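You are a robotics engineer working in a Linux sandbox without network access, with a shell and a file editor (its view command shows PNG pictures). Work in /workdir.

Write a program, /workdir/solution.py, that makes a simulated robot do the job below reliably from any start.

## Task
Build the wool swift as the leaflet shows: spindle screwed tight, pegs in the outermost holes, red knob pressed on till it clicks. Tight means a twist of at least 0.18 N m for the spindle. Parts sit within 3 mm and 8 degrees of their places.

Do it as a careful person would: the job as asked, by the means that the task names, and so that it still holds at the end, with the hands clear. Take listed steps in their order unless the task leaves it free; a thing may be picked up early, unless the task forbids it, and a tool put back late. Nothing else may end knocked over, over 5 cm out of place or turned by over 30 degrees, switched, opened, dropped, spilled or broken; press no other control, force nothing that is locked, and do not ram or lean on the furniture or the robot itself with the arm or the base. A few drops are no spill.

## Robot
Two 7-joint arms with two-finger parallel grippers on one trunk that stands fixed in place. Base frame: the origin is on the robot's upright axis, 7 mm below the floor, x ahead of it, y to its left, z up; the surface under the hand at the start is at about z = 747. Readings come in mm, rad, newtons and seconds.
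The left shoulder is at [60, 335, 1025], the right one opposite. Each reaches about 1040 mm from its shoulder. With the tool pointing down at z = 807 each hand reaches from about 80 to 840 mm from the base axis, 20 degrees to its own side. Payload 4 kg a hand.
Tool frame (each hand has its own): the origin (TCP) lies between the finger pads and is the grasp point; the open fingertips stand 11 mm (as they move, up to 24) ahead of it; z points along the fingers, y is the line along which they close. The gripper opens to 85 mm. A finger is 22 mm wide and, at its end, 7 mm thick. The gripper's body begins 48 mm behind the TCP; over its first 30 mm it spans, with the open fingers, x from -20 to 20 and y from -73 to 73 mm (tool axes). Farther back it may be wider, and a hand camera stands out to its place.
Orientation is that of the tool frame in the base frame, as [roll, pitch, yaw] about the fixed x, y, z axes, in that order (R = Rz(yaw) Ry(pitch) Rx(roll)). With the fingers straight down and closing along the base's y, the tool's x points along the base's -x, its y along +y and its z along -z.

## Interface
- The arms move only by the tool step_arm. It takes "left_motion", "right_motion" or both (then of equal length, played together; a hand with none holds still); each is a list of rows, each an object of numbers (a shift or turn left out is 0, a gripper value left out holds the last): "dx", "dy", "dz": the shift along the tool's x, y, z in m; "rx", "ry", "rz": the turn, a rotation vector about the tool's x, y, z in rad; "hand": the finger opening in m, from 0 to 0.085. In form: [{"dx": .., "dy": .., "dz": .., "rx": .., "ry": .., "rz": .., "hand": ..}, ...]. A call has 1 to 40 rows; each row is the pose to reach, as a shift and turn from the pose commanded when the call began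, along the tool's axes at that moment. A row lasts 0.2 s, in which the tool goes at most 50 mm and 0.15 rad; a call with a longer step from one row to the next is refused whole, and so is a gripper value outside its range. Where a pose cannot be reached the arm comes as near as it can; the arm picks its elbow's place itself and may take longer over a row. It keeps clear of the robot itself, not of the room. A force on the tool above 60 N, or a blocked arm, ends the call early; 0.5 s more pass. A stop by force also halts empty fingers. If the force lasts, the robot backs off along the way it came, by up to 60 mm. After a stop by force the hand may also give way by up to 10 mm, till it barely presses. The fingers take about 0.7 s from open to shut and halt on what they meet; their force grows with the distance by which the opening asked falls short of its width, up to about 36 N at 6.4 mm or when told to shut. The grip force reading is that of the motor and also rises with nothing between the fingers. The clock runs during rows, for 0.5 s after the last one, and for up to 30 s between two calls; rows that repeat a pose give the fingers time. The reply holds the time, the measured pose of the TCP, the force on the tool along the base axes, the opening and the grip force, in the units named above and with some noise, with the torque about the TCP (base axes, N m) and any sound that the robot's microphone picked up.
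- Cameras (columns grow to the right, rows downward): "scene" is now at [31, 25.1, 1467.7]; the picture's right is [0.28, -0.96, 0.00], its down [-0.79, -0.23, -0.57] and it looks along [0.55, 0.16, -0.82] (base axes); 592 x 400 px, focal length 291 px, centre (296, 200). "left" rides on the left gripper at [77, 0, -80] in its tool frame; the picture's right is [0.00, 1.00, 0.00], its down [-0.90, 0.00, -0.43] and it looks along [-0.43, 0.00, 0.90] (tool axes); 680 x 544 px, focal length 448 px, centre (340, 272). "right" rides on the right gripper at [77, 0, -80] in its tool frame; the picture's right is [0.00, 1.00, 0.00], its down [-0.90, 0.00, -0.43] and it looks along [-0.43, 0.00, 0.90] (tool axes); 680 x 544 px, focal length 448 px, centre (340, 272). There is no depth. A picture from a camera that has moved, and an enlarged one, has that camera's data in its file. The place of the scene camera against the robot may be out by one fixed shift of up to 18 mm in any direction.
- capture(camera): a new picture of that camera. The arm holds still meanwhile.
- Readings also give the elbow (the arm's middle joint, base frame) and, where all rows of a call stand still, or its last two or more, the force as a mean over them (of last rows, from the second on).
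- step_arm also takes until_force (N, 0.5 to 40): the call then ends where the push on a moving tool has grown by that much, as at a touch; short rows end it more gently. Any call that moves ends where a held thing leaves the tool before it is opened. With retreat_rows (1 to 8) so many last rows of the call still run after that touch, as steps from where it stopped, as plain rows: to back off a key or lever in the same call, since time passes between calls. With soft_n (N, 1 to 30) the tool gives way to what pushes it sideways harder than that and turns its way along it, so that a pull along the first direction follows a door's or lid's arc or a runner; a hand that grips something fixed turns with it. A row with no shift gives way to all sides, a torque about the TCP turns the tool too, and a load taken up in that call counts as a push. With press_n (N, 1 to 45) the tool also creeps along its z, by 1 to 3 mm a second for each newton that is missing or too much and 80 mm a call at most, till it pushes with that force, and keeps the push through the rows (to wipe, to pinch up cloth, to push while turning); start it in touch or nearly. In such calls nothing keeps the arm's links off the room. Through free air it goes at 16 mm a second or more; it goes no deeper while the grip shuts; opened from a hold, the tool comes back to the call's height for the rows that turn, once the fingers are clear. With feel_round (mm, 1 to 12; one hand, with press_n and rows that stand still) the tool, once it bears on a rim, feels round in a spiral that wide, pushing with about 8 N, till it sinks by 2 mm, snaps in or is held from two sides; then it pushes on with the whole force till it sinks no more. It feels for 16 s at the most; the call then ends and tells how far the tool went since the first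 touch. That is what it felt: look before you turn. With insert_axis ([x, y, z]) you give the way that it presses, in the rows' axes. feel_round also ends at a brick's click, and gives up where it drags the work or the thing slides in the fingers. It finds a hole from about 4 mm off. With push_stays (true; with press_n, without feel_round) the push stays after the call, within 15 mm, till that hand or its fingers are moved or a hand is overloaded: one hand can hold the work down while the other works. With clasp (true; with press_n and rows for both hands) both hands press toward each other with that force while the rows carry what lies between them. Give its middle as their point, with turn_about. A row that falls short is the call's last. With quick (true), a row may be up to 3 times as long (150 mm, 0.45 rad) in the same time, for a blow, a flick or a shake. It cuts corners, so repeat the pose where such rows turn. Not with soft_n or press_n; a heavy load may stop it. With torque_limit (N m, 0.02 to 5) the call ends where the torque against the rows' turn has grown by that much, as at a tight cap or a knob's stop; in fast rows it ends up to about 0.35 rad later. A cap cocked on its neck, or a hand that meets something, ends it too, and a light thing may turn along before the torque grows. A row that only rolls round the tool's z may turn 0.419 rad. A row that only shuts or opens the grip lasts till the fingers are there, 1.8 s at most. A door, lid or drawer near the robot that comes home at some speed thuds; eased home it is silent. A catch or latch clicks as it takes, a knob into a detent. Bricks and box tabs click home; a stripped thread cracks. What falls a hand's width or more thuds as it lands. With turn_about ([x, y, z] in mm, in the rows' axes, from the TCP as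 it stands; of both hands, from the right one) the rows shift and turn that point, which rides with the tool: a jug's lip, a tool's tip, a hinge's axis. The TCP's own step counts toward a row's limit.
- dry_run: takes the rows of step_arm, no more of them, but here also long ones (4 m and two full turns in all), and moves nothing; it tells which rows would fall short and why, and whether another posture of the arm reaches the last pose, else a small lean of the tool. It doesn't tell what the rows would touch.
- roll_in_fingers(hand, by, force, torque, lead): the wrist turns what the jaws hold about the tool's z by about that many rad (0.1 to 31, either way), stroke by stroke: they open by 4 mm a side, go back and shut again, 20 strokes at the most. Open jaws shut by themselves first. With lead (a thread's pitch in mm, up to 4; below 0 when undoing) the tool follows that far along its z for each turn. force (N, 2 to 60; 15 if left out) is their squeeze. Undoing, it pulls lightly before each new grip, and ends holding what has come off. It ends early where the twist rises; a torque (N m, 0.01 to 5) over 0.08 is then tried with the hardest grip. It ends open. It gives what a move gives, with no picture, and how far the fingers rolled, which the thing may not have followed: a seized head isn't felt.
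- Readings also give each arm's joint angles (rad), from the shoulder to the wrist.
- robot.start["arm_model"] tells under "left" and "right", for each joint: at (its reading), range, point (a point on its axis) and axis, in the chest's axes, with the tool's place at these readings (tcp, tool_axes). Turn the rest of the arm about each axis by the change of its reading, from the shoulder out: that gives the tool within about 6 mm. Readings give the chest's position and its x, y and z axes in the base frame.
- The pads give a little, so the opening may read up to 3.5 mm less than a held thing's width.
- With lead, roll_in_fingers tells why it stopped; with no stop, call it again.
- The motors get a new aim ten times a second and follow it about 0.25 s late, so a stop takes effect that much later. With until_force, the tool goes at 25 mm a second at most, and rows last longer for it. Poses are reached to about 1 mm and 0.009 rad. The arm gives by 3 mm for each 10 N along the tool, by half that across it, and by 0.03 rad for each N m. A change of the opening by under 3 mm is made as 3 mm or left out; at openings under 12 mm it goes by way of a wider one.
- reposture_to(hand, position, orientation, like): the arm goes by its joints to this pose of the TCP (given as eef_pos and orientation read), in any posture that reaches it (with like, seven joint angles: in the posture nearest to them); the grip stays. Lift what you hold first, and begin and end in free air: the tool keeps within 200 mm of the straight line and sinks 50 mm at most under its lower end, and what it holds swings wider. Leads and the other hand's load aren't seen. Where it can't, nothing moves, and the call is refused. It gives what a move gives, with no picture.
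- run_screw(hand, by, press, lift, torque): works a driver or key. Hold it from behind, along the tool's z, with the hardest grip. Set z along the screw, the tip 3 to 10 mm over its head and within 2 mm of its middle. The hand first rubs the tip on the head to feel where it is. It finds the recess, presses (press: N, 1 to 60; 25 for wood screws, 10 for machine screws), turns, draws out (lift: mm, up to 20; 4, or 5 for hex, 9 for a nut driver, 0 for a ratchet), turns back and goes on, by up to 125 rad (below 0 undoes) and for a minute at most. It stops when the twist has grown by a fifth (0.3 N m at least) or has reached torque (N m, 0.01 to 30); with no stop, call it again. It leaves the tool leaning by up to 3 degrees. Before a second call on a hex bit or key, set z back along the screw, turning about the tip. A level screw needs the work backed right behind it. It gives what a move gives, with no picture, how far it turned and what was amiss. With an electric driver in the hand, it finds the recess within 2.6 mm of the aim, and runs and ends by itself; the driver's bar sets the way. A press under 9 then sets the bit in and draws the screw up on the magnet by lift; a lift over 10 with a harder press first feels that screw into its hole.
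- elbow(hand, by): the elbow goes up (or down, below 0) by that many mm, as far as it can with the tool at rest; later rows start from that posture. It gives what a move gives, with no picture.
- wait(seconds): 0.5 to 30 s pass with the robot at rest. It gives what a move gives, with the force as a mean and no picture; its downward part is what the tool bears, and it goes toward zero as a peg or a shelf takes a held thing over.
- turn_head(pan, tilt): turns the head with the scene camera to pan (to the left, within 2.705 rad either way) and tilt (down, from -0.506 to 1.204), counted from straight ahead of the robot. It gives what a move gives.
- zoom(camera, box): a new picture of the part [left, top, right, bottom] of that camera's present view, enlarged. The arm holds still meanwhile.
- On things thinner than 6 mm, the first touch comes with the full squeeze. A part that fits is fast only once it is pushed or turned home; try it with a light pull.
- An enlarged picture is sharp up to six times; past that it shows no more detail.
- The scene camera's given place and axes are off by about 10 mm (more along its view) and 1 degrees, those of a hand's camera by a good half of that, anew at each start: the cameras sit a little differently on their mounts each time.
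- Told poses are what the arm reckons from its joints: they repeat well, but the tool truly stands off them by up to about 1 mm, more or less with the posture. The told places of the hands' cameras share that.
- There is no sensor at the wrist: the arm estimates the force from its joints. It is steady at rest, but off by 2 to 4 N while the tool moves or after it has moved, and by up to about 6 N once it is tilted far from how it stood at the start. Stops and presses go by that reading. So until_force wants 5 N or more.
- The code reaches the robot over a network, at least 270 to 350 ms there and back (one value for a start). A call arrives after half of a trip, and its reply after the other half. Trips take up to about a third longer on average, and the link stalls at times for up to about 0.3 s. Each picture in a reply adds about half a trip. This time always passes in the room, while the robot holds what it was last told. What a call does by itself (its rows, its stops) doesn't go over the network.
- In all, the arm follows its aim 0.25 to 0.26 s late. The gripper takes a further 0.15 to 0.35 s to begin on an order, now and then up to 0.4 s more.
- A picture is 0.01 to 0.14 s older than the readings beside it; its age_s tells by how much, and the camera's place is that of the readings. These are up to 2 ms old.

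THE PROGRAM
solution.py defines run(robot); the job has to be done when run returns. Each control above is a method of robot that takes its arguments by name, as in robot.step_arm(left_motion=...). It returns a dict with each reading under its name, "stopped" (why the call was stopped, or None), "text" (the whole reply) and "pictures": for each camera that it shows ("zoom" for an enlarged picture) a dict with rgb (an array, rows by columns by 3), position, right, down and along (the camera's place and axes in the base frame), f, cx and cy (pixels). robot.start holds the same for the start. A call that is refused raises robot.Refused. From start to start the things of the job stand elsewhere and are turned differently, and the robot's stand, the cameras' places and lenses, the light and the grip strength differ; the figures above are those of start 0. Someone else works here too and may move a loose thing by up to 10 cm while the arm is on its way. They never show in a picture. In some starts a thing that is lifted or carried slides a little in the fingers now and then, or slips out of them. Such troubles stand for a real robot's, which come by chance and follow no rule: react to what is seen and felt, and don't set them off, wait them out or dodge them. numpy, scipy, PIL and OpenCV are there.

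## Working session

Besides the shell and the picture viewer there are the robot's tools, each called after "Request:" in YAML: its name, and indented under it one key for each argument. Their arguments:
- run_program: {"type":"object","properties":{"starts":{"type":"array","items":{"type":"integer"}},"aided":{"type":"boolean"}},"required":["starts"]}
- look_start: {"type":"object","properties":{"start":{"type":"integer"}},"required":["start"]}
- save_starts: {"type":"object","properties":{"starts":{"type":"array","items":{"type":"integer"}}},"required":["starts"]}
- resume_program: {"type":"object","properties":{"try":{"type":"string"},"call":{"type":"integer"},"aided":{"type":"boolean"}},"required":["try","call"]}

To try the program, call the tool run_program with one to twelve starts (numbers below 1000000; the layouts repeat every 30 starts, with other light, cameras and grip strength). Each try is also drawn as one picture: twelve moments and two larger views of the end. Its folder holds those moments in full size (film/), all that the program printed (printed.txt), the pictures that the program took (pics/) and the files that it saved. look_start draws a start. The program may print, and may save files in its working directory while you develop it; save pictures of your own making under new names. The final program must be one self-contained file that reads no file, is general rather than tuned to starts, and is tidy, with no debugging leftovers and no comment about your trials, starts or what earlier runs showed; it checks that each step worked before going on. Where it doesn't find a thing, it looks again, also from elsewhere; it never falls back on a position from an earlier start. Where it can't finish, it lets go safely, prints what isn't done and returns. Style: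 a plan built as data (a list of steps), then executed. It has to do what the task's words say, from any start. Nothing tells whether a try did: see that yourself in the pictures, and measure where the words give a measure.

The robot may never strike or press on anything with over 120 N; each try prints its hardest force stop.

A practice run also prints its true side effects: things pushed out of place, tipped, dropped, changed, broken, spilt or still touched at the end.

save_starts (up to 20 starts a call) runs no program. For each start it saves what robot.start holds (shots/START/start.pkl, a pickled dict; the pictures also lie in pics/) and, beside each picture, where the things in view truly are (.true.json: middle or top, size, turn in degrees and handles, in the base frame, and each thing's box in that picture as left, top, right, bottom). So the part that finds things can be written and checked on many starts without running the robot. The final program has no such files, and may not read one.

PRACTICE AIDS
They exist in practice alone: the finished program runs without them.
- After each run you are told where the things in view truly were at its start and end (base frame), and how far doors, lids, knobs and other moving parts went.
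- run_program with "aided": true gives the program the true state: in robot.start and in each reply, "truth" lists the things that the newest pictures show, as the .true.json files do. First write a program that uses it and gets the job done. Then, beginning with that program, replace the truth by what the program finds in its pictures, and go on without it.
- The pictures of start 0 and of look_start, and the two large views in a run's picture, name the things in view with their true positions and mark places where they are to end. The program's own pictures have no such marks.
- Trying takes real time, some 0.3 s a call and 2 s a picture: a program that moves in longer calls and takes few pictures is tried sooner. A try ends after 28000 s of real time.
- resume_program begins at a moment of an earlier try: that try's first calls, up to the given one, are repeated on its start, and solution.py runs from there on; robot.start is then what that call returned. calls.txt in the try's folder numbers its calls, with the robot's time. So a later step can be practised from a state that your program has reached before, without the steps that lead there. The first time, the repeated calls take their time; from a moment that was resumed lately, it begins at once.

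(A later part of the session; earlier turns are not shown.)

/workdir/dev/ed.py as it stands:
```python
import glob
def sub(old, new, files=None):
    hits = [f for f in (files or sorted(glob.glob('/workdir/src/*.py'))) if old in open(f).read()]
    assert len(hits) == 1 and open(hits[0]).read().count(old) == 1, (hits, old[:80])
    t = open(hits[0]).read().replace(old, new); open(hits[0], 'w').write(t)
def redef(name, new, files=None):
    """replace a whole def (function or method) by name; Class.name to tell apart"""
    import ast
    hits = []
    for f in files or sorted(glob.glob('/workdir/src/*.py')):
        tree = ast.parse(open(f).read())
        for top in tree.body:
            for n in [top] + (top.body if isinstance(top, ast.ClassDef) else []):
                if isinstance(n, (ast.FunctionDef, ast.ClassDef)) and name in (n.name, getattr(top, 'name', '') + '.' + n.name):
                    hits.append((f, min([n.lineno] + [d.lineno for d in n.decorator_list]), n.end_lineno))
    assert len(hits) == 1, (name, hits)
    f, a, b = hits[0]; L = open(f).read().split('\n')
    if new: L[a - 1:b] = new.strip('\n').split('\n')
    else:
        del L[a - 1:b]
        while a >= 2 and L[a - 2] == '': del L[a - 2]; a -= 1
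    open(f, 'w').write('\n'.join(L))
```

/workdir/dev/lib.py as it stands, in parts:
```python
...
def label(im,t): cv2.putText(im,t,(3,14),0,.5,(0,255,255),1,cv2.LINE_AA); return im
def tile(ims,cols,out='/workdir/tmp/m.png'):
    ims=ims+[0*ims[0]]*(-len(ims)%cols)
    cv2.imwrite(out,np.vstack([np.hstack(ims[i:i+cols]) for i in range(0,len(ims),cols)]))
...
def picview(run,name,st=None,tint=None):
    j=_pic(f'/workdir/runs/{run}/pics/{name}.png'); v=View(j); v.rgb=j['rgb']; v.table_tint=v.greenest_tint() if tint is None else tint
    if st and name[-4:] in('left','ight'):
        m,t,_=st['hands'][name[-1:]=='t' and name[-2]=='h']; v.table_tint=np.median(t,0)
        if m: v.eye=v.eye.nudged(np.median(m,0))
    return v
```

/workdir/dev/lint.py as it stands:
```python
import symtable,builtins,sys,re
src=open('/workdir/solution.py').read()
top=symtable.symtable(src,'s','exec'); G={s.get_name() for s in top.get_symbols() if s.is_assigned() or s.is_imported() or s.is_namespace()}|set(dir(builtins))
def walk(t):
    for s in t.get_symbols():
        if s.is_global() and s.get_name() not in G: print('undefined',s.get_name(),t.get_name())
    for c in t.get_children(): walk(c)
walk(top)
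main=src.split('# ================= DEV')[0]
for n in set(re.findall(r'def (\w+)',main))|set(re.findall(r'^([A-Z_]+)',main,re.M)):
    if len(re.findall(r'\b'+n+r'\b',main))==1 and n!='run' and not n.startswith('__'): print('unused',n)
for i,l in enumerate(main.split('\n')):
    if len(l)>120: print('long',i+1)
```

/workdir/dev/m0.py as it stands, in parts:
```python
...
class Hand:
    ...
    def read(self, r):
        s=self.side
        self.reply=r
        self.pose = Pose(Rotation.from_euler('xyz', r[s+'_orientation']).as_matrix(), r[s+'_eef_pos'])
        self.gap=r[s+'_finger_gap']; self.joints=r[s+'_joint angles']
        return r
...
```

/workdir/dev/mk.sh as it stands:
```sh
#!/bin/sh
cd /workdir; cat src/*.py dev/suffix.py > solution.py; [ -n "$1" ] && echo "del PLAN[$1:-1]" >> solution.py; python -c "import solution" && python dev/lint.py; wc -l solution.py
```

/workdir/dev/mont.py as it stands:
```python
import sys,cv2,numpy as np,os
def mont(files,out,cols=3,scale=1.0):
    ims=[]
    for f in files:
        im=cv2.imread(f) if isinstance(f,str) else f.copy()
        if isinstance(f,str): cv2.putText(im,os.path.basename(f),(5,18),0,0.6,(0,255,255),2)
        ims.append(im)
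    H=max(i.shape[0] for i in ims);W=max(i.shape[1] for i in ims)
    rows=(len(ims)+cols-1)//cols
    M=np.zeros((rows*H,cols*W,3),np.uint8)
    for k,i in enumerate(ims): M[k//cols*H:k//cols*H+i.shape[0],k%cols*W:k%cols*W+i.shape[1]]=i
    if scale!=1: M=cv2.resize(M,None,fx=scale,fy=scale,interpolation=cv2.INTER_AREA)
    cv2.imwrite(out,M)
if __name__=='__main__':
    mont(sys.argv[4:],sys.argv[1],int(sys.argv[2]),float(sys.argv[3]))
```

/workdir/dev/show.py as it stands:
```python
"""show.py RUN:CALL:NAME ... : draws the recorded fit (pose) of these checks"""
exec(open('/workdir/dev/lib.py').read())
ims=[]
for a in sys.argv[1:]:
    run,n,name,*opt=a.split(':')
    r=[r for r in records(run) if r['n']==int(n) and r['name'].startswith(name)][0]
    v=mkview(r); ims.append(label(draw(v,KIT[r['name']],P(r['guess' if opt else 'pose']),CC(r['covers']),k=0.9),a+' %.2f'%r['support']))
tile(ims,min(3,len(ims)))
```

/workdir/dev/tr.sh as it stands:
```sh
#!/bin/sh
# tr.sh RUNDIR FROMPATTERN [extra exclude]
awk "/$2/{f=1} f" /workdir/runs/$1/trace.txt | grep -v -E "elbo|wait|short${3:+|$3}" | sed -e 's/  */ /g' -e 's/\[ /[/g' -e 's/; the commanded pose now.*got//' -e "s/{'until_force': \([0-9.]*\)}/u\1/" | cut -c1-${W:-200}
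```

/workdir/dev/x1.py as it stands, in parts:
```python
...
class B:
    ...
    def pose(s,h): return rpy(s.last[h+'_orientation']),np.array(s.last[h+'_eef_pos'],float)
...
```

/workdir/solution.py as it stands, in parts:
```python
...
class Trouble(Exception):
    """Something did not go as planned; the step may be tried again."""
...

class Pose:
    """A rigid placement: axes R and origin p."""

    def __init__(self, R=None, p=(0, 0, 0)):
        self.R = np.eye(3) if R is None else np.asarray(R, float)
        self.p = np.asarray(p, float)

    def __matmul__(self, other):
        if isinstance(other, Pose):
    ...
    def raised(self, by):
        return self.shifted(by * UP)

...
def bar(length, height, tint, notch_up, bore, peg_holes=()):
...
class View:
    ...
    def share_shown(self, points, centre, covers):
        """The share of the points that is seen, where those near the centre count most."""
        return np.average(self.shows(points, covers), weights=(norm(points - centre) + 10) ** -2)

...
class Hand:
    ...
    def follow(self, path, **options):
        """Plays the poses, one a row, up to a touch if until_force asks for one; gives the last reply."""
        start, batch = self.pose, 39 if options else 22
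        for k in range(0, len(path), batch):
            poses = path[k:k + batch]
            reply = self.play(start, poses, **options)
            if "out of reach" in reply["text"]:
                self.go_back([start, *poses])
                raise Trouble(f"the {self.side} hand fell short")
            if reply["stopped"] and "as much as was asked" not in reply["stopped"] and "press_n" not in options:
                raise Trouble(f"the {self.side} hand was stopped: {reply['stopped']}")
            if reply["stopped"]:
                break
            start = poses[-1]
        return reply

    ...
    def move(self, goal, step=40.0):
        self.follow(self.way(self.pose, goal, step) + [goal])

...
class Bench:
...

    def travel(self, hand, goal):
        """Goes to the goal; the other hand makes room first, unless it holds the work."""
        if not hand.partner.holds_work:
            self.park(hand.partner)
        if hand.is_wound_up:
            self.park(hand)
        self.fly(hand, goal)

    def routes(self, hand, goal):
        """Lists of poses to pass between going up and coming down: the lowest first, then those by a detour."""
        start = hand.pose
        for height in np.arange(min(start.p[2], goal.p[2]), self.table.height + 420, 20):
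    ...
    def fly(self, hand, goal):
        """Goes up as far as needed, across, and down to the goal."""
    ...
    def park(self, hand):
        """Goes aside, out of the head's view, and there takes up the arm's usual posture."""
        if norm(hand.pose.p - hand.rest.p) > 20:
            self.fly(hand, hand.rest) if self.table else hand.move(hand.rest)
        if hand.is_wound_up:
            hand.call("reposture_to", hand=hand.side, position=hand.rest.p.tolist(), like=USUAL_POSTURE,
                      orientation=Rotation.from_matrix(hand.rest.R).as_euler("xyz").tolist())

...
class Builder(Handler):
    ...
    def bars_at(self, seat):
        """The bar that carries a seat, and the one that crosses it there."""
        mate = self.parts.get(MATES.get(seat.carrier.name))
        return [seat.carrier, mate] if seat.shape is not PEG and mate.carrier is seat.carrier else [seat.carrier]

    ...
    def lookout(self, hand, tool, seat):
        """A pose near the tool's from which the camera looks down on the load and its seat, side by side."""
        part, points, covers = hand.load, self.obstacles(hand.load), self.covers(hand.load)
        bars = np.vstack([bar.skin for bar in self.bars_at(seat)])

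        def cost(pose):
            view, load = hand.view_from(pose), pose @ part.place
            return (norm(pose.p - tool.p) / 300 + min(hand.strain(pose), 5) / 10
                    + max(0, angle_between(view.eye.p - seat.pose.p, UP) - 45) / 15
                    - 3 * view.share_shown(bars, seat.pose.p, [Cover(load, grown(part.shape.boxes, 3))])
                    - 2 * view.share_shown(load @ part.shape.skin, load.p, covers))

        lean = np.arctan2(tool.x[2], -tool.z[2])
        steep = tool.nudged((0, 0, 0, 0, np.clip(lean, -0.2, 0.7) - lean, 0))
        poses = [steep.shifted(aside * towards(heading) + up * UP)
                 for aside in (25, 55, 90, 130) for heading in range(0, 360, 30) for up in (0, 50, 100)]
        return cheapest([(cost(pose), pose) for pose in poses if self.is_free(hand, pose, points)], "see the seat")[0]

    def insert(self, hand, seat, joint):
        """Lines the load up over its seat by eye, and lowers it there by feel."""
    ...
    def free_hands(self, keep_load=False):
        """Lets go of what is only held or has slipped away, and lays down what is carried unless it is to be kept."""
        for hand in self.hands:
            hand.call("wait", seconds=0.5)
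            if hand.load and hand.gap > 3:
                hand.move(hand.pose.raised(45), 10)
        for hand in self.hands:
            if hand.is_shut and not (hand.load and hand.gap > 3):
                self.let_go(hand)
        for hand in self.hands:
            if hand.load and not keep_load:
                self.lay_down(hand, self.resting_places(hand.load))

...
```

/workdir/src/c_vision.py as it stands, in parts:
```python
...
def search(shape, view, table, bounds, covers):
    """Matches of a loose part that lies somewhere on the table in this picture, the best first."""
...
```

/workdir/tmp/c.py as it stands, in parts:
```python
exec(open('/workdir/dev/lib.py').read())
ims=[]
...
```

Request:
run_program:
  starts: [9,13,3]
  aided: true

```text
start 9: the program ran to its end; ended at 1347 s after 532 calls; force stops 0; side effects: none; picture: runs/034_start9/film.png
truly, at the start (base frame, mm): swift base middle [562.0, -221.0, 744.0], turned 3.0 degrees; cross foot middle [626.0, 106.0, 744.0], turned -123.0 degrees; thick washer middle [576.0, -381.0, 760.0], turned -175.0 degrees; swift arm middle [699.0, 310.0, 743.0], turned -4.0 degrees; swift arm middle [722.0, 401.0, 743.0], turned -10.0 degrees; skein peg middle [491.0, -323.0, 797.0], turned -175.0 degrees; skein peg middle [541.0, -318.0, 797.0], turned -175.0 degrees; skein peg middle [590.0, -314.0, 797.0], turned -175.0 degrees; skein peg middle [640.0, -310.0, 797.0], turned -175.0 degrees; spindle middle [690.0, -107.0, 754.0], turned 154.0 degrees; red knob middle [643.0, -375.0, 766.0], turned -85.0 degrees; drilled block middle [568.0, -351.0, 748.0], turned -85.0 degrees
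truly, at the end (base frame, mm): swift base middle [513.0, 118.0, 744.0], turned 44.0 degrees; cross foot middle [512.0, 118.0, 744.0], turned 135.0 degrees; thick washer middle [512.0, 118.0, 798.0], turned -53.0 degrees; swift arm middle [513.0, 118.0, 810.0], turned 90.0 degrees; swift arm middle [513.0, 118.0, 810.0], turned -180.0 degrees; skein peg middle [723.0, 118.0, 860.0], turned -75.0 degrees; skein peg middle [514.0, 328.0, 860.0], turned 0.0 degrees; skein peg middle [302.0, 118.0, 860.0], turned 90.0 degrees; skein peg middle [512.0, -93.0, 860.0], turned -154.0 degrees; spindle middle [513.0, 118.0, 785.0], turned -169.0 degrees; red knob middle [513.0, 118.0, 831.0], turned -47.0 degrees; drilled block middle [568.0, -352.0, 748.0], turned -85.0 degrees
put the washer on: the right hand fell short
cross the upper arm over it: it is not clear how the upper arm sits in the fingers
press the knob on till it clicks: the right hand was stopped: stopped in row 11 (right hand): the held thing left the tool; the commanded pose is now the measured one
The swift is built.

start 13: the program ran to its end; ended at 1079 s after 429 calls; force stops 0; side effects: none; picture: runs/034_start13/film.png
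truly, at the start (base frame, mm): swift base middle [482.0, 123.0, 748.0], turned 78.0 degrees; cross foot middle [709.0, 254.0, 748.0], turned -12.0 degrees; thick washer middle [575.0, -356.0, 764.0], turned -153.0 degrees; swift arm middle [600.0, 440.0, 747.0], turned 176.0 degrees; swift arm middle [575.0, 360.0, 747.0], turned 4.0 degrees; skein peg middle [474.0, -333.0, 801.0], turned -153.0 degrees; skein peg middle [519.0, -311.0, 801.0], turned -153.0 degrees; skein peg middle [564.0, -289.0, 801.0], turned -153.0 degrees; skein peg middle [609.0, -266.0, 801.0], turned -153.0 degrees; spindle middle [537.0, -126.0, 758.0], turned 121.0 degrees; red knob middle [635.0, -326.0, 770.0], turned -63.0 degrees; drilled block middle [557.0, -331.0, 752.0], turned -63.0 degrees; leaflet middle [811.0, -49.0, 872.0], turned -77.0 degrees
truly, at the end (base frame, mm): swift base middle [439.0, 56.0, 748.0], turned -137.0 degrees; cross foot middle [439.0, 56.0, 748.0], turned -46.0 degrees; thick washer middle [439.0, 56.0, 801.0], turned -65.0 degrees; swift arm middle [439.0, 56.0, 814.0], turned -92.0 degrees; swift arm middle [439.0, 56.0, 814.0], turned -1.0 degrees; skein peg middle [649.0, 53.0, 864.0], turned -76.0 degrees; skein peg middle [447.0, 266.0, 864.0], turned -1.0 degrees; skein peg middle [228.0, 59.0, 864.0], turned 89.0 degrees; skein peg middle [432.0, -154.0, 864.0], turned -150.0 degrees; spindle middle [439.0, 56.0, 789.0], turned 48.0 degrees; red knob middle [439.0, 56.0, 834.0], turned 28.0 degrees; drilled block middle [557.0, -334.0, 752.0], turned -63.0 degrees
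The swift is built.

start 3: the program ran to its end; ended at 1236 s after 494 calls; force stops 0; side effects: none; picture: runs/034_start3/film.png
truly, at the start (base frame, mm): swift base middle [469.0, -32.0, 759.0], turned 41.0 degrees; cross foot middle [441.0, 108.0, 759.0], turned -169.0 degrees; thick washer middle [431.0, -386.0, 774.0], turned -168.0 degrees; swift arm middle [457.0, 288.0, 758.0], turned -2.0 degrees; swift arm middle [472.0, 395.0, 758.0], turned 13.0 degrees; skein peg middle [339.0, -339.0, 812.0], turned -168.0 degrees; skein peg middle [388.0, -329.0, 812.0], turned -168.0 degrees; skein peg middle [437.0, -318.0, 812.0], turned -168.0 degrees; skein peg middle [486.0, -308.0, 812.0], turned -168.0 degrees; spindle middle [584.0, -285.0, 768.0], turned 166.0 degrees; red knob middle [496.0, -372.0, 781.0], turned -78.0 degrees; drilled block middle [420.0, -358.0, 763.0], turned -78.0 degrees; wool ball middle [841.0, -510.0, 780.0], turned -126.0 degrees; wool ball middle [874.0, -407.0, 780.0], turned -176.0 degrees
truly, at the end (base frame, mm): swift base middle [426.0, 18.0, 759.0], turned 14.0 degrees; cross foot middle [426.0, 18.0, 759.0], turned 105.0 degrees; thick washer middle [427.0, 19.0, 812.0], turned -46.0 degrees; swift arm middle [427.0, 18.0, 825.0], turned 148.0 degrees; swift arm middle [427.0, 18.0, 825.0], turned -122.0 degrees; skein peg middle [537.0, 197.0, 875.0], turned 13.0 degrees; skein peg middle [248.0, 129.0, 875.0], turned 28.0 degrees; skein peg middle [605.0, -93.0, 875.0], turned -76.0 degrees; skein peg middle [318.0, -160.0, 875.0], turned -152.0 degrees; spindle middle [426.0, 18.0, 799.0], turned 158.0 degrees; red knob middle [426.0, 18.0, 845.0], turned 29.0 degrees; drilled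 block middle [419.0, -358.0, 763.0], turned -78.0 degrees; wool ball middle [841.0, -510.0, 780.0], turned -126.0 degrees
put the lower arm on: the left hand was stopped: stopped in row 4 (left hand): the held thing left the tool; the commanded pose is now the measured one
The swift is built.
```

```bash
cd /workdir && cat > dev/tb.sh <<'E'
#!/bin/sh
# tb.sh RUNDIR BEFORE AFTER : the lines round each trouble
grep -v -E "elbo|wait|short" /workdir/runs/$1/trace.txt | grep -B${2:-3} -A${3:-3} -E "TROUBLE|Traceback" | sed -e 's/  */ /g' -e 's/\[ /[/g' -e 's/; the commanded pose.*//' -e "s/{'until_force': \([0-9.]*\)}/u\1/" -e 's/hand out of reach, approached as far as the arm can//' | cut -c1-${W:-190}
E
sed -i 's/"elbo|wait|short"/"elbo|wait| short [-0-9]"/' dev/tb.sh; chmod +x dev/tb.sh; dev/tb.sh 034_start9 3 4; echo; dev/tb.sh 034_start3 3 3
```

```text
193 579 STEP put the washer on cpu 49
193 579 pick washer
197 597 step r [560.8, -341.3, 900.6] F [-0.4, -1.3, 0.2] g 44.0 ['right : row 19 (row 19: joint 6, 7 at its end (1 is at the shoulder); short by 12.0 mm and 0.14 rad)']
198 602 TROUBLE the right hand fell short
203 622 repo r [460.0, -510.1, 1016.9] F [-0.9, -1.3, -0.6] g 44.0 {'hand': 'right', 'position': [460.0, -510.0, 1017.0], 'like': [-0.4, 0.35, 0.0, 1.55, 0.0, 1.25, 2.0], 'orientation': [3.1
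206 628 see block ok 1.00 [569.9 -351.5 736. ] h-85.3 t0.0 d [0.1 -0.1 0. ] [0. 0. -0.1] ERR [1.9 -0.5 -2. ]
206 628 examine block [569.7 -351.4 756. ] True [569.9 -351.5 736. ] h-85.3 t0.0 ERR [1.9 -0.5 -2. ] yaw -85 tilt 0
210 636 see base ok 1.00 [514.1 119.1 736. ] h44.8 t0.0 d [0.2 0.1 0. ] [0. 0. 0.1] ERR [0.1 1.1 1. ]
--
269 777 picked left [666.9 410.3 791.7] h-9.5 t0.4 twist -26/-17
269 777 insert upper arm
272 783 see upper arm HELD FAIL 0.24 [408.5 92.5 937.8] h-120.0 t0.8 d [-119.8 0.1 4. ] [0. 0.7 -0. ] 
272 783 TROUBLE it is not clear how the upper arm sits in the fingers
280 810 see base ok 0.99 [513.9 119.1 736. ] h44.6 t0.0 d [-0.1 0.7 -0. ] [0. 0. -0.1] ERR [-0.1 0.1 1. ]
280 810 examine base [513.9 118.4 756. ] True [513.9 119.1 736. ] h44.6 t0.0 ERR [-0.1 0.1 1. ] yaw 45 tilt 0
282 814 see block ok 1.00 [569.8 -351.6 736. ] h-85.3 t0.0 d [0.1 -0.3 0. ] [0. 0. 0.] ERR [1.8 -0.6 -2. ]
282 814 examine block [569.6 -351.3 756. ] True [569.8 -351.6 736. ] h-85.3 t0.0 ERR [1.8 -0.6 -2. ] yaw -85 tilt 0
--
318 891 picked right [643. -376.5 813.7] h-85.3 t0.1 twist -78/-81
318 891 insert knob
319 894 step r [573.6, -151.0, 909.5] F [-1.1, -1.8, -0.2] g 0.0 ['heard: thud', 'stopped in row 11 (right hand): the held thing left the tool
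319 894 TROUBLE the right hand was stopped: stopped in row 11 (right hand): the held thing left the tool
326 905 see knob FAIL 0.00 [579.5 -149.8 881.4] h-32.6 t0.2 d [6.2 1.4 0. ] [0. 0. 0.] 
329 911 examine knob [573.2 -151.1 756. ] True [544.2 -114.8 736.1] h-36.2 t3.5 ERR [0.8 -0.1 1.1] yaw -56 tilt 0
332 916 see block ok 1.00 [569.6 -351.7 736. ] h-85.2 t0.0 d [0. -0.1 0. ] [0. 0. 0.] ERR [1.6 -0.7 -2. ]
332 916 examine block [569.5 -351.6 756. ] True [569.6 -351.7 736. ] h-85.2 t0.0 ERR [1.6 -0.7 -2. ] yaw -85 tilt 0

219 634 picked left [423.6 288.5 806.9] h-2.2 t0.1 twist 7/5
219 634 insert lower arm
220 637 step l [446.8, 243.1, 884.4] F [-1.5, 0.3, -2.0] g 0.0 ['stopped in row 4 (left hand): the held thing left the tool
220 637 TROUBLE the left hand was stopped: stopped in row 4 (left hand): the held thing left the tool
227 647 see lower arm FAIL 0.00 [473.7 230.6 858.9] h166.8 t0.3 d [-7.2 -4.5 -0. ] [0. 0. 0.] 
230 653 examine lower arm [480.9 235.1 771.3] True [455.2 288.4 749.5] h177.3 t0.0 ERR [0.2 0.4 -0.5] yaw -3 tilt 0
233 662 see block ok 1.00 [421. -357.5 751.3] h-77.8 t0.0 d [-0.2 0.7 0. ] [0. 0. 0.] ERR [1. 0.5 -1.7]
```

```bash
cd /workdir && awk '$1>=183 && $1<=203' runs/034_start9/joints.txt | grep " r "; python dev/show.py 034_start9:272:upper:g; W=170 dev/tr.sh 034_start9 "^282 " | head -16
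```

```text
192 step_arm r 22 48 -32 122 129 26 60 | 429 34 764 | 351 -221 1309
193 step_arm r 32 32 -17 121 105 9 78 | 429 34 840 | 253 -216 1381
196 step_arm r 62 39 72 111 120 -58 -66 | 499 -164 901 | 194 -98 1350
197 step_arm r 35 83 117 92 96 -117 -175 | 561 -341 901 | 411 -103 1073
198 step_arm r 66 60 97 112 105 -86 -55 | 499 -162 901 | 220 1 1230
199 wait r 66 60 97 112 105 -86 -55 | 499 -163 901 | 220 1 1230
200 wait r 66 60 97 112 105 -86 -55 | 499 -163 901 | 220 1 1230
201 step_arm r 23 46 94 90 134 -94 -20 | 460 -511 1016 | 349 -220 1311
202 elbow r -2 21 32 89 168 -74 -54 | 460 -511 1016 | 213 -342 1416
203 reposture_to r -23 19 1 88 -1 72 115 | 460 -510 1017 | 186 -390 1422
282 814 see block ok 1.00 [569.8 -351.6 736. ] h-85.3 t0.0 d [0.1 -0.3 0. ] [0. 0. 0.] ERR [1.8 -0.6 -2. ]
282 814 examine block [569.6 -351.3 756. ] True [569.8 -351.6 736. ] h-85.3 t0.0 ERR [1.8 -0.6 -2. ] yaw -85 tilt 0
284 816 see block ok 1.00 [569.5 -351.6 736. ] h-85.2 t0.0 d [-0.2 0. -0. ] [0. 0. 0.] ERR [1.5 -0.6 -2. ]
284 816 see knob ok 1.00 [643.6 -375.5 756. ] h-85.2 t0.0 d [-0. 0.1 -0. ] [0. 0. -0.] ERR [0.6 -0.5 1. ]
284 816 see peg 1 ok 0.89 [492. -324. 742.] h-85.2 t0.6 d [0. -0. 0.] [-0.1 -0. 0. ] ERR [0.8 -0.5 1. ]
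284 816 see peg 2 ok 0.90 [541.8 -319.8 742. ] h-85.3 t0.4 d [-0. -0. 0.] [0. 0. -0.] ERR [0.7 -1.5 1. ]
284 816 see peg 3 ok 0.96 [591.7 -315.7 742. ] h-85.2 t0.6 d [0. -0. 0.] [0. -0. 0.] ERR [1.3 -1.3 1. ]
284 816 see peg 4 ok 0.84 [641.6 -311.5 742. ] h-85.3 t1.1 d [-0. 0. 0.] [0. -0. 0.] ERR [0.5 -1.2 1. ]
284 816 insert upper arm
290 830 see upper arm HELD ok 0.94 [448.3 231.5 940.8] h-119.8 t0.9 d [0.4 0. 1.3] [-0. -0.8 -0. ] ERR [-0.6 -0.4 -0.2]
290 830 see lower arm ok 0.87 [514.2 119. 803. ] h150.1 t0.1 d [0.3 -0.2 -0. ] [-0.1 -0.1 0.2] ERR [0.2 -0. 1. ]
297 845 step l [486.3, 70.6, 828.5] F [0.0, 0.8, 1.4] g 30.0 u7.0 ["stopped in row 20 (left hand): touch"]
298 847 step l [486.4, 70.5, 828.3] F [-1.2, 1.4, 6.6] g 30.0 u7.0 
298 847 inserted [486.4 70.5 828.3] h60.3 t1.2 [0. -0.4]
303 856 see lower arm ok 1.00 [514.2 119. 803. ] h150.0 t0.0 d [0. -0. -0.] [0.1 0.1 -0.1] ERR [0.2 -0. 1. ]
303 856 see upper arm ok 0.99 [514.2 118.9 802.6] h-119.6 t0.1 d [-0. -0. -0.4] [-0.1 0.1 0.3] ERR [0.2 -0. 0.6]
```

View /workdir/tmp/m.png

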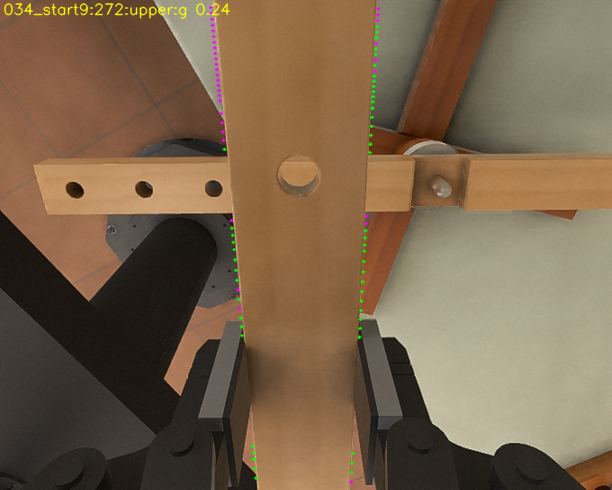

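```bash
cd /workdir && cat > tmp/e.py <<'E'
import sys; sys.path.insert(0,'/workdir/dev')
from ed import *
sub('''class Pose:''','''class Stuck(Trouble):
    """An arm could not follow its path."""


class Pose:''')
sub('raise Trouble(f"the {self.side} hand fell short")','raise Stuck(f"the {self.side} hand fell short")')
redef('travel','''
    def travel(self, hand, goal):
        """Goes to the goal, if need be by way of rest; the other hand makes room first, unless it holds the work."""
        if not hand.partner.holds_work:
            self.park(hand.partner)
        if not hand.is_wound_up:
            with suppress(Stuck):
                return self.fly(hand, goal)
        self.park(hand)
        self.fly(hand, goal)
''')
sub('''                    - 2 * view.share_shown(load @ part.shape.skin, load.p, covers))
''','''                    - 2 * sum(view.share_shown(load @ each, load.p, covers) for each in marks))
''')
sub('''        bars = np.vstack([bar.skin for bar in self.bars_at(seat)])
''','''        bars, marks = np.vstack([bar.skin for bar in self.bars_at(seat)]), [part.shape.skin, *part.shape.rims[:1]]
''')
sub('''            if hand.load and hand.gap > 3:
                hand.move(hand.pose.raised(45), 10)
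''','''            if hand.load and hand.gap > 3 and hand.pose.p[2] < self.table.height + 200:
                with suppress(Stuck):
                    hand.move(hand.pose.raised(45), 10)
''')
E
python tmp/e.py; sh dev/mk.sh; echo "FAULTS[:] = ['washer', 'washer', 'knob', 'knob', 'peg 1', 'peg 2', 'peg 4', 'spindle', 'upper arm', 'foot']" >> solution.py
```

```text
1687 solution.py
```

Request:
run_program:
  starts: [4,10,11,14,15,17,18,20]
  aided: true

```text
start 4: the program ran to its end; ended at 842 s after 338 calls; force stops 0; side effects: none; picture: runs/035_start4/film.png
truly, at the start (base frame, mm): swift base middle [638.0, -102.0, 740.0], turned 41.0 degrees; cross foot middle [491.0, -67.0, 740.0], turned -89.0 degrees; thick washer middle [585.0, -353.0, 755.0], turned 176.0 degrees; swift arm middle [643.0, 239.0, 739.0], turned 2.0 degrees; swift arm middle [634.0, 364.0, 739.0], turned 4.0 degrees; skein peg middle [509.0, -282.0, 793.0], turned 176.0 degrees; skein peg middle [559.0, -286.0, 793.0], turned 176.0 degrees; skein peg middle [609.0, -289.0, 793.0], turned 176.0 degrees; skein peg middle [659.0, -292.0, 793.0], turned 176.0 degrees; spindle middle [629.0, -495.0, 749.0], turned 5.0 degrees; red knob middle [652.0, -357.0, 762.0], turned -94.0 degrees; drilled block middle [582.0, -322.0, 744.0], turned -94.0 degrees
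truly, at the end (base frame, mm): swift base middle [457.0, 33.0, 740.0], turned 29.0 degrees; cross foot middle [457.0, 33.0, 740.0], turned -60.0 degrees; thick washer middle [457.0, 33.0, 793.0], turned -46.0 degrees; swift arm middle [458.0, 34.0, 805.0], turned -46.0 degrees; swift arm middle [458.0, 33.0, 805.0], turned 44.0 degrees; skein peg middle [509.0, -282.0, 793.0], turned 176.0 degrees; skein peg middle [559.0, -286.0, 793.0], turned 176.0 degrees; skein peg middle [609.0, -289.0, 793.0], turned 176.0 degrees; skein peg middle [659.0, -292.0, 793.0], turned 176.0 degrees; spindle middle [457.0, 33.0, 780.0], turned -10.0 degrees; red knob middle [655.0, -357.0, 762.0], turned -93.0 degrees; drilled block middle [582.0, -322.0, 744.0], turned -94.0 degrees
FAULT knob
press the knob on till it clicks: injected slip
press the knob on till it clicks: the knob is not where it was
press the knob on till it clicks: the knob is not where it was
press the knob on till it clicks: the knob is not where it was
press the knob on till it clicks: the knob is not where it was
press the knob on till it clicks: the knob is not where it was
Not done: press the knob on till it clicks; push peg 1 into an outermost hole; push peg 2 into an outermost hole; push peg 3 into an outermost hole; push peg 4 into an outermost hole; press the knob on again if it has popped off; stand clear

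start 10: the program ran to its end; ended at 1242 s after 600 calls; force stops 0; side effects: none; picture: runs/035_start10/film.png
truly, at the start (base frame, mm): swift base middle [565.0, 125.0, 742.0], turned -142.0 degrees; cross foot middle [534.0, 296.0, 742.0], turned 29.0 degrees; thick washer middle [449.0, -172.0, 758.0], turned -155.0 degrees; swift arm middle [461.0, 425.0, 741.0], turned 12.0 degrees; swift arm middle [481.0, 536.0, 741.0], turned 15.0 degrees; skein peg middle [349.0, -147.0, 795.0], turned -155.0 degrees; skein peg middle [394.0, -126.0, 795.0], turned -155.0 degrees; skein peg middle [439.0, -104.0, 795.0], turned -155.0 degrees; skein peg middle [484.0, -83.0, 795.0], turned -155.0 degrees; spindle middle [641.0, -46.0, 752.0], turned -78.0 degrees; red knob middle [510.0, -143.0, 764.0], turned -65.0 degrees; drilled block middle [432.0, -147.0, 746.0], turned -65.0 degrees; leaflet middle [825.0, 154.0, 866.0], turned -81.0 degrees
truly, at the end (base frame, mm): swift base middle [379.0, 178.0, 743.0], turned 136.0 degrees; cross foot middle [504.0, 135.0, 756.0], turned 26.0 degrees; thick washer middle [449.0, -172.0, 758.0], turned -155.0 degrees; swift arm middle [461.0, 425.0, 741.0], turned 12.0 degrees; swift arm middle [481.0, 536.0, 741.0], turned 15.0 degrees; skein peg middle [349.0, -147.0, 795.0], turned -155.0 degrees; skein peg middle [394.0, -126.0, 795.0], turned -155.0 degrees; skein peg middle [439.0, -104.0, 795.0], turned -155.0 degrees; skein peg middle [484.0, -83.0, 795.0], turned -155.0 degrees; spindle middle [641.0, -46.0, 752.0], turned -78.0 degrees; red knob middle [510.0, -143.0, 764.0], turned -65.0 degrees
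cross the foot over the base: the left fingers met something on their way down
cross the foot over the base: the left hand was stopped: stopped in row 7 (left hand): the held thing left the tool; the commanded pose is now the measured one
cross the foot over the base: the foot is nowhere to be seen
cross the foot over the base: the foot is nowhere to be seen
cross the foot over the base: the foot is nowhere to be seen
cross the foot over the base: the foot is nowhere to be seen
Not done: cross the foot over the base; screw the spindle in tight; put the washer on; put the lower arm on; cross the upper arm over it; press the knob on till it clicks; push peg 1 into an outermost hole; push peg 2 into an outermost hole; push peg 3 into an outermost hole; push peg 4 into an outermost hole; press the knob on again if it has popped off; stand clear

start 11: the program ran to its end; ended at 1925 s after 893 calls; force stops 0; side effects: swift spindle on the floor; picture: runs/035_start11/film.png
truly, at the start (base frame, mm): swift base middle [569.0, 11.0, 751.0], turned 158.0 degrees; cross foot middle [565.0, 136.0, 751.0], turned -177.0 degrees; thick washer middle [655.0, -320.0, 767.0], turned -175.0 degrees; swift arm middle [629.0, 290.0, 750.0], turned -2.0 degrees; swift arm middle [703.0, 367.0, 750.0], turned 0.0 degrees; skein peg middle [570.0, -262.0, 804.0], turned -175.0 degrees; skein peg middle [620.0, -258.0, 804.0], turned -175.0 degrees; skein peg middle [670.0, -254.0, 804.0], turned -175.0 degrees; skein peg middle [720.0, -250.0, 804.0], turned -175.0 degrees; spindle middle [454.0, -393.0, 761.0], turned -163.0 degrees; red knob middle [722.0, -315.0, 773.0], turned -85.0 degrees; drilled block middle [648.0, -291.0, 755.0], turned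 -85.0 degrees
truly, at the end (base frame, mm): swift base middle [486.0, 45.0, 751.0], turned 180.0 degrees; cross foot middle [486.0, 45.0, 751.0], turned 90.0 degrees; thick washer middle [655.0, -320.0, 767.0], turned -175.0 degrees; swift arm middle [629.0, 290.0, 750.0], turned -2.0 degrees; swift arm middle [703.0, 367.0, 750.0], turned 0.0 degrees; skein peg middle [570.0, -262.0, 804.0], turned -175.0 degrees; skein peg middle [620.0, -258.0, 804.0], turned -175.0 degrees; skein peg middle [670.0, -254.0, 804.0], turned -175.0 degrees; skein peg middle [720.0, -250.0, 804.0], turned -175.0 degrees; red knob middle [722.0, -315.0, 773.0], turned -85.0 degrees; drilled block middle [648.0, -291.0, 755.0], turned -85.0 degrees
FAULT spindle
screw the spindle in tight: injected slip
screw the spindle in tight: the spindle is nowhere to be seen
screw the spindle in tight: the spindle is nowhere to be seen
screw the spindle in tight: the spindle is nowhere to be seen
screw the spindle in tight: the spindle is nowhere to be seen
screw the spindle in tight: the spindle is nowhere to be seen
Not done: screw the spindle in tight; put the washer on; put the lower arm on; cross the upper arm over it; press the knob on till it clicks; push peg 1 into an outermost hole; push peg 2 into an outermost hole; push peg 3 into an outermost hole; push peg 4 into an outermost hole; press the knob on again if it has popped off; stand clear

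start 14: the program ran to its end; ended at 1219 s after 487 calls; force stops 0; side effects: none; picture: runs/035_start14/film.png
truly, at the start (base frame, mm): swift base middle [502.0, 9.0, 756.0], turned -161.0 degrees; cross foot middle [539.0, 130.0, 756.0], turned -163.0 degrees; thick washer middle [649.0, -329.0, 772.0], turned -173.0 degrees; swift arm middle [589.0, 253.0, 755.0], turned -1.0 degrees; swift arm middle [551.0, 353.0, 755.0], turned 1.0 degrees; skein peg middle [561.0, -275.0, 809.0], turned -173.0 degrees; skein peg middle [611.0, -269.0, 809.0], turned -173.0 degrees; skein peg middle [660.0, -262.0, 809.0], turned -173.0 degrees; skein peg middle [710.0, -256.0, 809.0], turned -173.0 degrees; spindle middle [454.0, -134.0, 766.0], turned -173.0 degrees; red knob middle [715.0, -321.0, 778.0], turned -83.0 degrees; drilled block middle [640.0, -300.0, 760.0], turned -83.0 degrees
truly, at the end (base frame, mm): swift base middle [487.0, 30.0, 756.0], turned -167.0 degrees; cross foot middle [487.0, 30.0, 756.0], turned 104.0 degrees; thick washer middle [488.0, 30.0, 810.0], turned -66.0 degrees; swift arm middle [488.0, 29.0, 822.0], turned 58.0 degrees; swift arm middle [488.0, 29.0, 822.0], turned -31.0 degrees; skein peg middle [668.0, -81.0, 872.0], turned -23.0 degrees; skein peg middle [598.0, 208.0, 872.0], turned -2.0 degrees; skein peg middle [307.0, 140.0, 872.0], turned 88.0 degrees; skein peg middle [376.0, -151.0, 872.0], turned -165.0 degrees; spindle middle [487.0, 30.0, 797.0], turned 164.0 degrees; red knob middle [487.0, 30.0, 842.0], turned 28.0 degrees; drilled block middle [639.0, -303.0, 760.0], turned -82.0 degrees
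FAULT peg 1
push peg 1 into an outermost hole: injected slip
The swift is built.

start 15: the program ran to its end; ended at 1399 s after 574 calls; force stops 0; side effects: none; picture: runs/035_start15/film.png
truly, at the start (base frame, mm): swift base middle [514.0, -76.0, 746.0], turned 56.0 degrees; cross foot middle [699.0, 155.0, 746.0], turned 174.0 degrees; thick washer middle [415.0, -373.0, 761.0], turned 178.0 degrees; swift arm middle [571.0, 290.0, 745.0], turned -4.0 degrees; swift arm middle [574.0, 374.0, 745.0], turned -13.0 degrees; skein peg middle [337.0, -306.0, 799.0], turned 178.0 degrees; skein peg middle [387.0, -307.0, 799.0], turned 178.0 degrees; skein peg middle [437.0, -309.0, 799.0], turned 178.0 degrees; skein peg middle [487.0, -311.0, 799.0], turned 178.0 degrees; spindle middle [622.0, -474.0, 755.0], turned 57.0 degrees; red knob middle [482.0, -376.0, 768.0], turned -92.0 degrees; drilled block middle [411.0, -343.0, 750.0], turned -92.0 degrees
truly, at the end (base frame, mm): swift base middle [429.0, 52.0, 746.0], turned 120.0 degrees; cross foot middle [429.0, 51.0, 746.0], turned -150.0 degrees; thick washer middle [429.0, 52.0, 799.0], turned -47.0 degrees; swift arm middle [430.0, 52.0, 812.0], turned 75.0 degrees; swift arm middle [430.0, 52.0, 812.0], turned 166.0 degrees; skein peg middle [633.0, 0.0, 862.0], turned -74.0 degrees; skein peg middle [484.0, 255.0, 862.0], turned 0.0 degrees; skein peg middle [226.0, 104.0, 862.0], turned 91.0 degrees; skein peg middle [376.0, -151.0, 862.0], turned -165.0 degrees; spindle middle [429.0, 52.0, 786.0], turned 165.0 degrees; red knob middle [429.0, 52.0, 832.0], turned 45.0 degrees; drilled block middle [411.0, -343.0, 750.0], turned -92.0 degrees; wool ball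 middle [765.0, -564.0, 767.0], turned -137.0 degrees; wool ball middle [816.0, -470.0, 767.0], turned 173.0 degrees
FAULT foot
cross the foot over the base: injected slip
screw the spindle in tight: the spindle is not where it was
The swift is built.

start 17: the program ran to its end; ended at 1317 s after 559 calls; force stops 0; side effects: none; picture: runs/035_start17/film.png
truly, at the start (base frame, mm): swift base middle [594.0, -127.0, 757.0], turned -25.0 degrees; cross foot middle [381.0, 28.0, 757.0], turned -78.0 degrees; thick washer middle [497.0, -378.0, 773.0], turned -162.0 degrees; swift arm middle [563.0, 258.0, 756.0], turned 12.0 degrees; swift arm middle [500.0, 387.0, 756.0], turned -3.0 degrees; skein peg middle [401.0, -342.0, 810.0], turned -162.0 degrees; skein peg middle [448.0, -326.0, 810.0], turned -162.0 degrees; skein peg middle [496.0, -310.0, 810.0], turned -162.0 degrees; skein peg middle [543.0, -295.0, 810.0], turned -162.0 degrees; spindle middle [665.0, -277.0, 767.0], turned -76.0 degrees; red knob middle [561.0, -357.0, 779.0], turned -72.0 degrees; drilled block middle [483.0, -351.0, 761.0], turned -72.0 degrees
truly, at the end (base frame, mm): swift base middle [499.0, 32.0, 758.0], turned 89.0 degrees; cross foot middle [499.0, 32.0, 757.0], turned -2.0 degrees; thick washer middle [500.0, 32.0, 811.0], turned -61.0 degrees; swift arm middle [500.0, 32.0, 823.0], turned 45.0 degrees; swift arm middle [499.0, 32.0, 823.0], turned 134.0 degrees; skein peg middle [647.0, -118.0, 873.0], turned -61.0 degrees; skein peg middle [649.0, 180.0, 874.0], turned 16.0 degrees; skein peg middle [352.0, 182.0, 874.0], turned 90.0 degrees; skein peg middle [351.0, -117.0, 873.0], turned -136.0 degrees; spindle middle [499.0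, 32.0, 798.0], turned 173.0 degrees; red knob middle [499.0, 32.0, 844.0], turned 17.0 degrees; drilled block middle [483.0, -352.0, 761.0], turned -71.0 degrees; wool ball middle [835.0, -520.0, 778.0], turned -128.0 degrees
lay the base where there is room: the right hand was stopped: stopped in row 19 (right hand): the held thing left the tool; the commanded pose is now the measured one
cross the foot over the base: the left hand was stopped: stopped in row 6 (left hand): the held thing left the tool; the commanded pose is now the measured one
FAULT knob
press the knob on till it clicks: injected slip
The swift is built.

start 18: the program ran to its end; ended at 1238 s after 510 calls; force stops 0; side effects: none; picture: runs/035_start18/film.png
truly, at the start (base frame, mm): swift base middle [395.0, -128.0, 749.0], turned 173.0 degrees; cross foot middle [527.0, 59.0, 749.0], turned -100.0 degrees; thick washer middle [487.0, -384.0, 765.0], turned -172.0 degrees; swift arm middle [525.0, 263.0, 748.0], turned -5.0 degrees; swift arm middle [516.0, 354.0, 748.0], turned -4.0 degrees; skein peg middle [399.0, -331.0, 802.0], turned -172.0 degrees; skein peg middle [448.0, -324.0, 802.0], turned -172.0 degrees; skein peg middle [498.0, -317.0, 802.0], turned -172.0 degrees; skein peg middle [547.0, -310.0, 802.0], turned -172.0 degrees; spindle middle [584.0, -514.0, 759.0], turned -15.0 degrees; red knob middle [553.0, -374.0, 771.0], turned -82.0 degrees; drilled block middle [478.0, -355.0, 753.0], turned -82.0 degrees; wool ball middle [778.0, -590.0, 770.0], turned -132.0 degrees; leaflet middle [818.0, -99.0, 873.0], turned -97.0 degrees; wool ball middle [822.0, -492.0, 770.0], turned 178.0 degrees
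truly, at the end (base frame, mm): swift base middle [423.0, 48.0, 749.0], turned -90.0 degrees; cross foot middle [423.0, 48.0, 749.0], turned -1.0 degrees; thick washer middle [423.0, 48.0, 803.0], turned -61.0 degrees; swift arm middle [423.0, 48.0, 815.0], turned 135.0 degrees; swift arm middle [423.0, 48.0, 815.0], turned -134.0 degrees; skein peg middle [570.0, 198.0, 865.0], turned 45.0 degrees; skein peg middle [275.0, 197.0, 865.0], turned 0.0 degrees; skein peg middle [571.0, -101.0, 865.0], turned -61.0 degrees; skein peg middle [274.0, -102.0, 865.0], turned -134.0 degrees; spindle middle [423.0, 48.0, 790.0], turned -4.0 degrees; red knob middle [423.0, 48.0, 835.0], turned 31.0 degrees; drilled block middle [477.0, -355.0, 753.0], turned -82.0 degrees; wool ball middle [778.0, -590.0, 770.0], turned -132.0 degrees; wool ball middle [822.0, -492.0, 770.0], turned 178.0 degrees
put the lower arm on: the left hand was stopped: stopped in row 5 (left hand): the held thing left the tool; the commanded pose is now the measured one
FAULT upper arm
cross the upper arm over it: injected slip
The swift is built.

start 20: the program ran to its end; ended at 1403 s after 676 calls; force stops 0; side effects: none; picture: runs/035_start20/film.png
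truly, at the start (base frame, mm): swift base middle [319.0, 9.0, 750.0], turned 102.0 degrees; cross foot middle [510.0, 191.0, 750.0], turned 0.0 degrees; thick washer middle [372.0, -359.0, 765.0], turned 154.0 degrees; swift arm middle [576.0, 255.0, 749.0], turned -3.0 degrees; swift arm middle [493.0, 370.0, 749.0], turned -2.0 degrees; skein peg middle [328.0, -266.0, 803.0], turned 154.0 degrees; skein peg middle [373.0, -288.0, 803.0], turned 154.0 degrees; skein peg middle [418.0, -309.0, 803.0], turned 154.0 degrees; skein peg middle [463.0, -331.0, 803.0], turned 154.0 degrees; spindle middle [456.0, -177.0, 759.0], turned -4.0 degrees; red knob middle [432.0, -388.0, 772.0], turned -116.0 degrees; drilled block middle [380.0, -330.0, 754.0], turned -116.0 degrees; wool ball middle [736.0, -597.0, 771.0], turned -134.0 degrees; wool ball middle [783.0, -500.0, 771.0], turned 176.0 degrees
truly, at the end (base frame, mm): swift base middle [454.0, 33.0, 750.0], turned 30.0 degrees; cross foot middle [402.0, -65.0, 769.0], turned -85.0 degrees; thick washer middle [372.0, -359.0, 765.0], turned 154.0 degrees; swift arm middle [576.0, 255.0, 749.0], turned -3.0 degrees; swift arm middle [493.0, 370.0, 749.0], turned -2.0 degrees; skein peg middle [328.0, -266.0, 803.0], turned 154.0 degrees; skein peg middle [373.0, -288.0, 803.0], turned 154.0 degrees; skein peg middle [418.0, -309.0, 803.0], turned 154.0 degrees; skein peg middle [463.0, -331.0, 803.0], turned 154.0 degrees; spindle middle [494.0, -180.0, 760.0], turned 176.0 degrees; red knob middle [432.0, -388.0, 772.0], turned -116.0 degrees; drilled block middle [380.0, -330.0, 754.0], turned -116.0 degrees; wool ball middle [736.0, -597.0, 771.0], turned -134.0 degrees; wool ball middle [783.0, -500.0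, 771.0], turned 176.0 degrees
FAULT foot
cross the foot over the base: injected slip
cross the foot over the base: the foot is nowhere to be seen
cross the foot over the base: the foot is nowhere to be seen
cross the foot over the base: the foot is nowhere to be seen
cross the foot over the base: the foot is nowhere to be seen
cross the foot over the base: the foot is nowhere to be seen
Not done: cross the foot over the base; screw the spindle in tight; put the washer on; put the lower arm on; cross the upper arm over it; press the knob on till it clicks; push peg 1 into an outermost hole; push peg 2 into an outermost hole; push peg 3 into an outermost hole; push peg 4 into an outermost hole; press the knob on again if it has popped off; stand clear
```

```bash
cd /workdir && for s in 10 20 11; do grep -A4 -E "FAULT|left the tool.*\]" runs/035_start$s/trace.txt | grep -v "wait\|TROUBLE" | cut -c1-150 | head -4; grep -m3 "examine.*False" runs/035_start$s/trace.txt | cut -c1-150; done; W=150 dev/tr.sh 035_start4 FAULT "peg|block|base" | head -9
cat >> dev/lib.py <<'E'
def picof(run,call):
    """the name of the picture taken in that call"""
    import re
    n=[int(l.split()[0]) for l in open(f'/workdir/runs/{run}/calls.txt') if re.search(r' s (capture|zoom)',l)]
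    pics=sorted((f for f in glob.glob(f'/workdir/runs/{run}/pics/*.png') if '/000_' not in f),key=lambda f:int(os.path.basename(f).split('_')[0]))
    return [os.path.basename(p)[:-4] for c,p in zip(n,pics) if c<=call][-2:]
E
```

```text
137 330     step l [472.0, 141.9, 898.4] F [1.6, -1.3, 0.0] g 0.0  ['stopped in row 7 (left hand): the held thing left the tool; the commanded pose is
144 341   see foot  FAIL 0.00 [510.9 188.9 872.4] h45.0 t0.3 d [ 0.   8.5 -0. ] [0. 0. 0.] 
148 351  examine foot [510.9 180.5 753.8] False  ERR [  6.9  45.5 125.4] yaw 26 tilt 174
160 371  examine foot [ 350.  -500.   733.8] False  ERR [  6.9  45.5 125.4] yaw 26 tilt 174
164 378  examine foot [ 550.  -500.   733.8] False  ERR [  6.9  45.5 125.4] yaw 26 tilt 174
108 290 FAULT drop foot [390.2 -81.7 878.7] h-60.3 t0.4
115 302     elbo l [360.1, -43.1, 1011.7] F [1.9, 1.0, 0.3] g 14.0 {'hand': 'left', 'by': 200} ['left hand out of reach, approached as far as the arm 
119 307  examine foot [390.2 -81.7 760.8] False  ERR [-11.8 -16.7 118.7] yaw -85 tilt 93
132 331  examine foot [413.5 -62.3 745. ] False  ERR [-11.8 -16.7 118.7] yaw -85 tilt 93
139 348  examine foot [ 350.  -500.   740.8] False  ERR [-11.8 -16.7 118.7] yaw -85 tilt 93
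123 275 FAULT drop spindle [ 477.6 -284.7  801.2] h-119.2 t71.7
124 278     step l [444.3, -252.0, 824.8] F [0.7, 0.7, 0.3] g 0.0  ['heard: thud']
138 305  examine spindle [ 445.2 -258.4  761.4] False  ERR [405.2  37.6 794. ] yaw 148 tilt 90
155 334  examine spindle [ 350.  -500.   741.4] False  ERR [405.2  37.6 794. ] yaw 148 tilt 90
162 352  examine spindle [ 550.  -500.   741.4] False  ERR [405.2  37.6 794. ] yaw 148 tilt 90
264 707 FAULT drop knob [652.5 -356.9 781.2] h-93.8 t0.5
265 710 TROUBLE injected slip
272 722 see knob ok 1.00 [655.3 -357.3 781. ] h-93.8 t0.5 d [2.9 -0.4 -0. ] [-0. -0. 0.] 
272 722 examine knob [652.3 -356.9 751.5] True [655.3 -357.3 781. ] h-93.8 t0.5 ERR [0.2 -0.3 30. ] yaw -93 tilt 0
279 733 pick knob
281 738 see knob FAIL 0.25 [656.5 -361.6 781. ] h-93.8 t0.5 d [1.1 -4.3 0. ] [-0. -0. 0.] 
281 738 TROUBLE the knob is not where it was
285 744 see knob ok 1.00 [655.5 -357.3 781. ] h-93.8 t0.5 d [0.2 -0. -0. ] [-0. -0. 0.] ERR [0.4 -0.3 30. ]
285 744 examine knob [655.2 -357.3 751.5] True [655.5 -357.3 781. ] h-93.8 t0.5 ERR [0.4 -0.3 30. ] yaw -93 tilt 0
```

```bash
cd /workdir && cat > tmp/c.py <<'E'
exec(open('/workdir/dev/lib.py').read())
ims=[]
for run,c in (('035_start10',148),('035_start20',119),('035_start11',138)):
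    for n in picof(run,c): ims.append(label(cv2.resize(picview(run,n).rgb[...,::-1],None,fx=.6,fy=.6,interpolation=cv2.INTER_AREA),run+' '+n))
tile(ims,4)
E
python tmp/c.py
```

```text
(no output)
```

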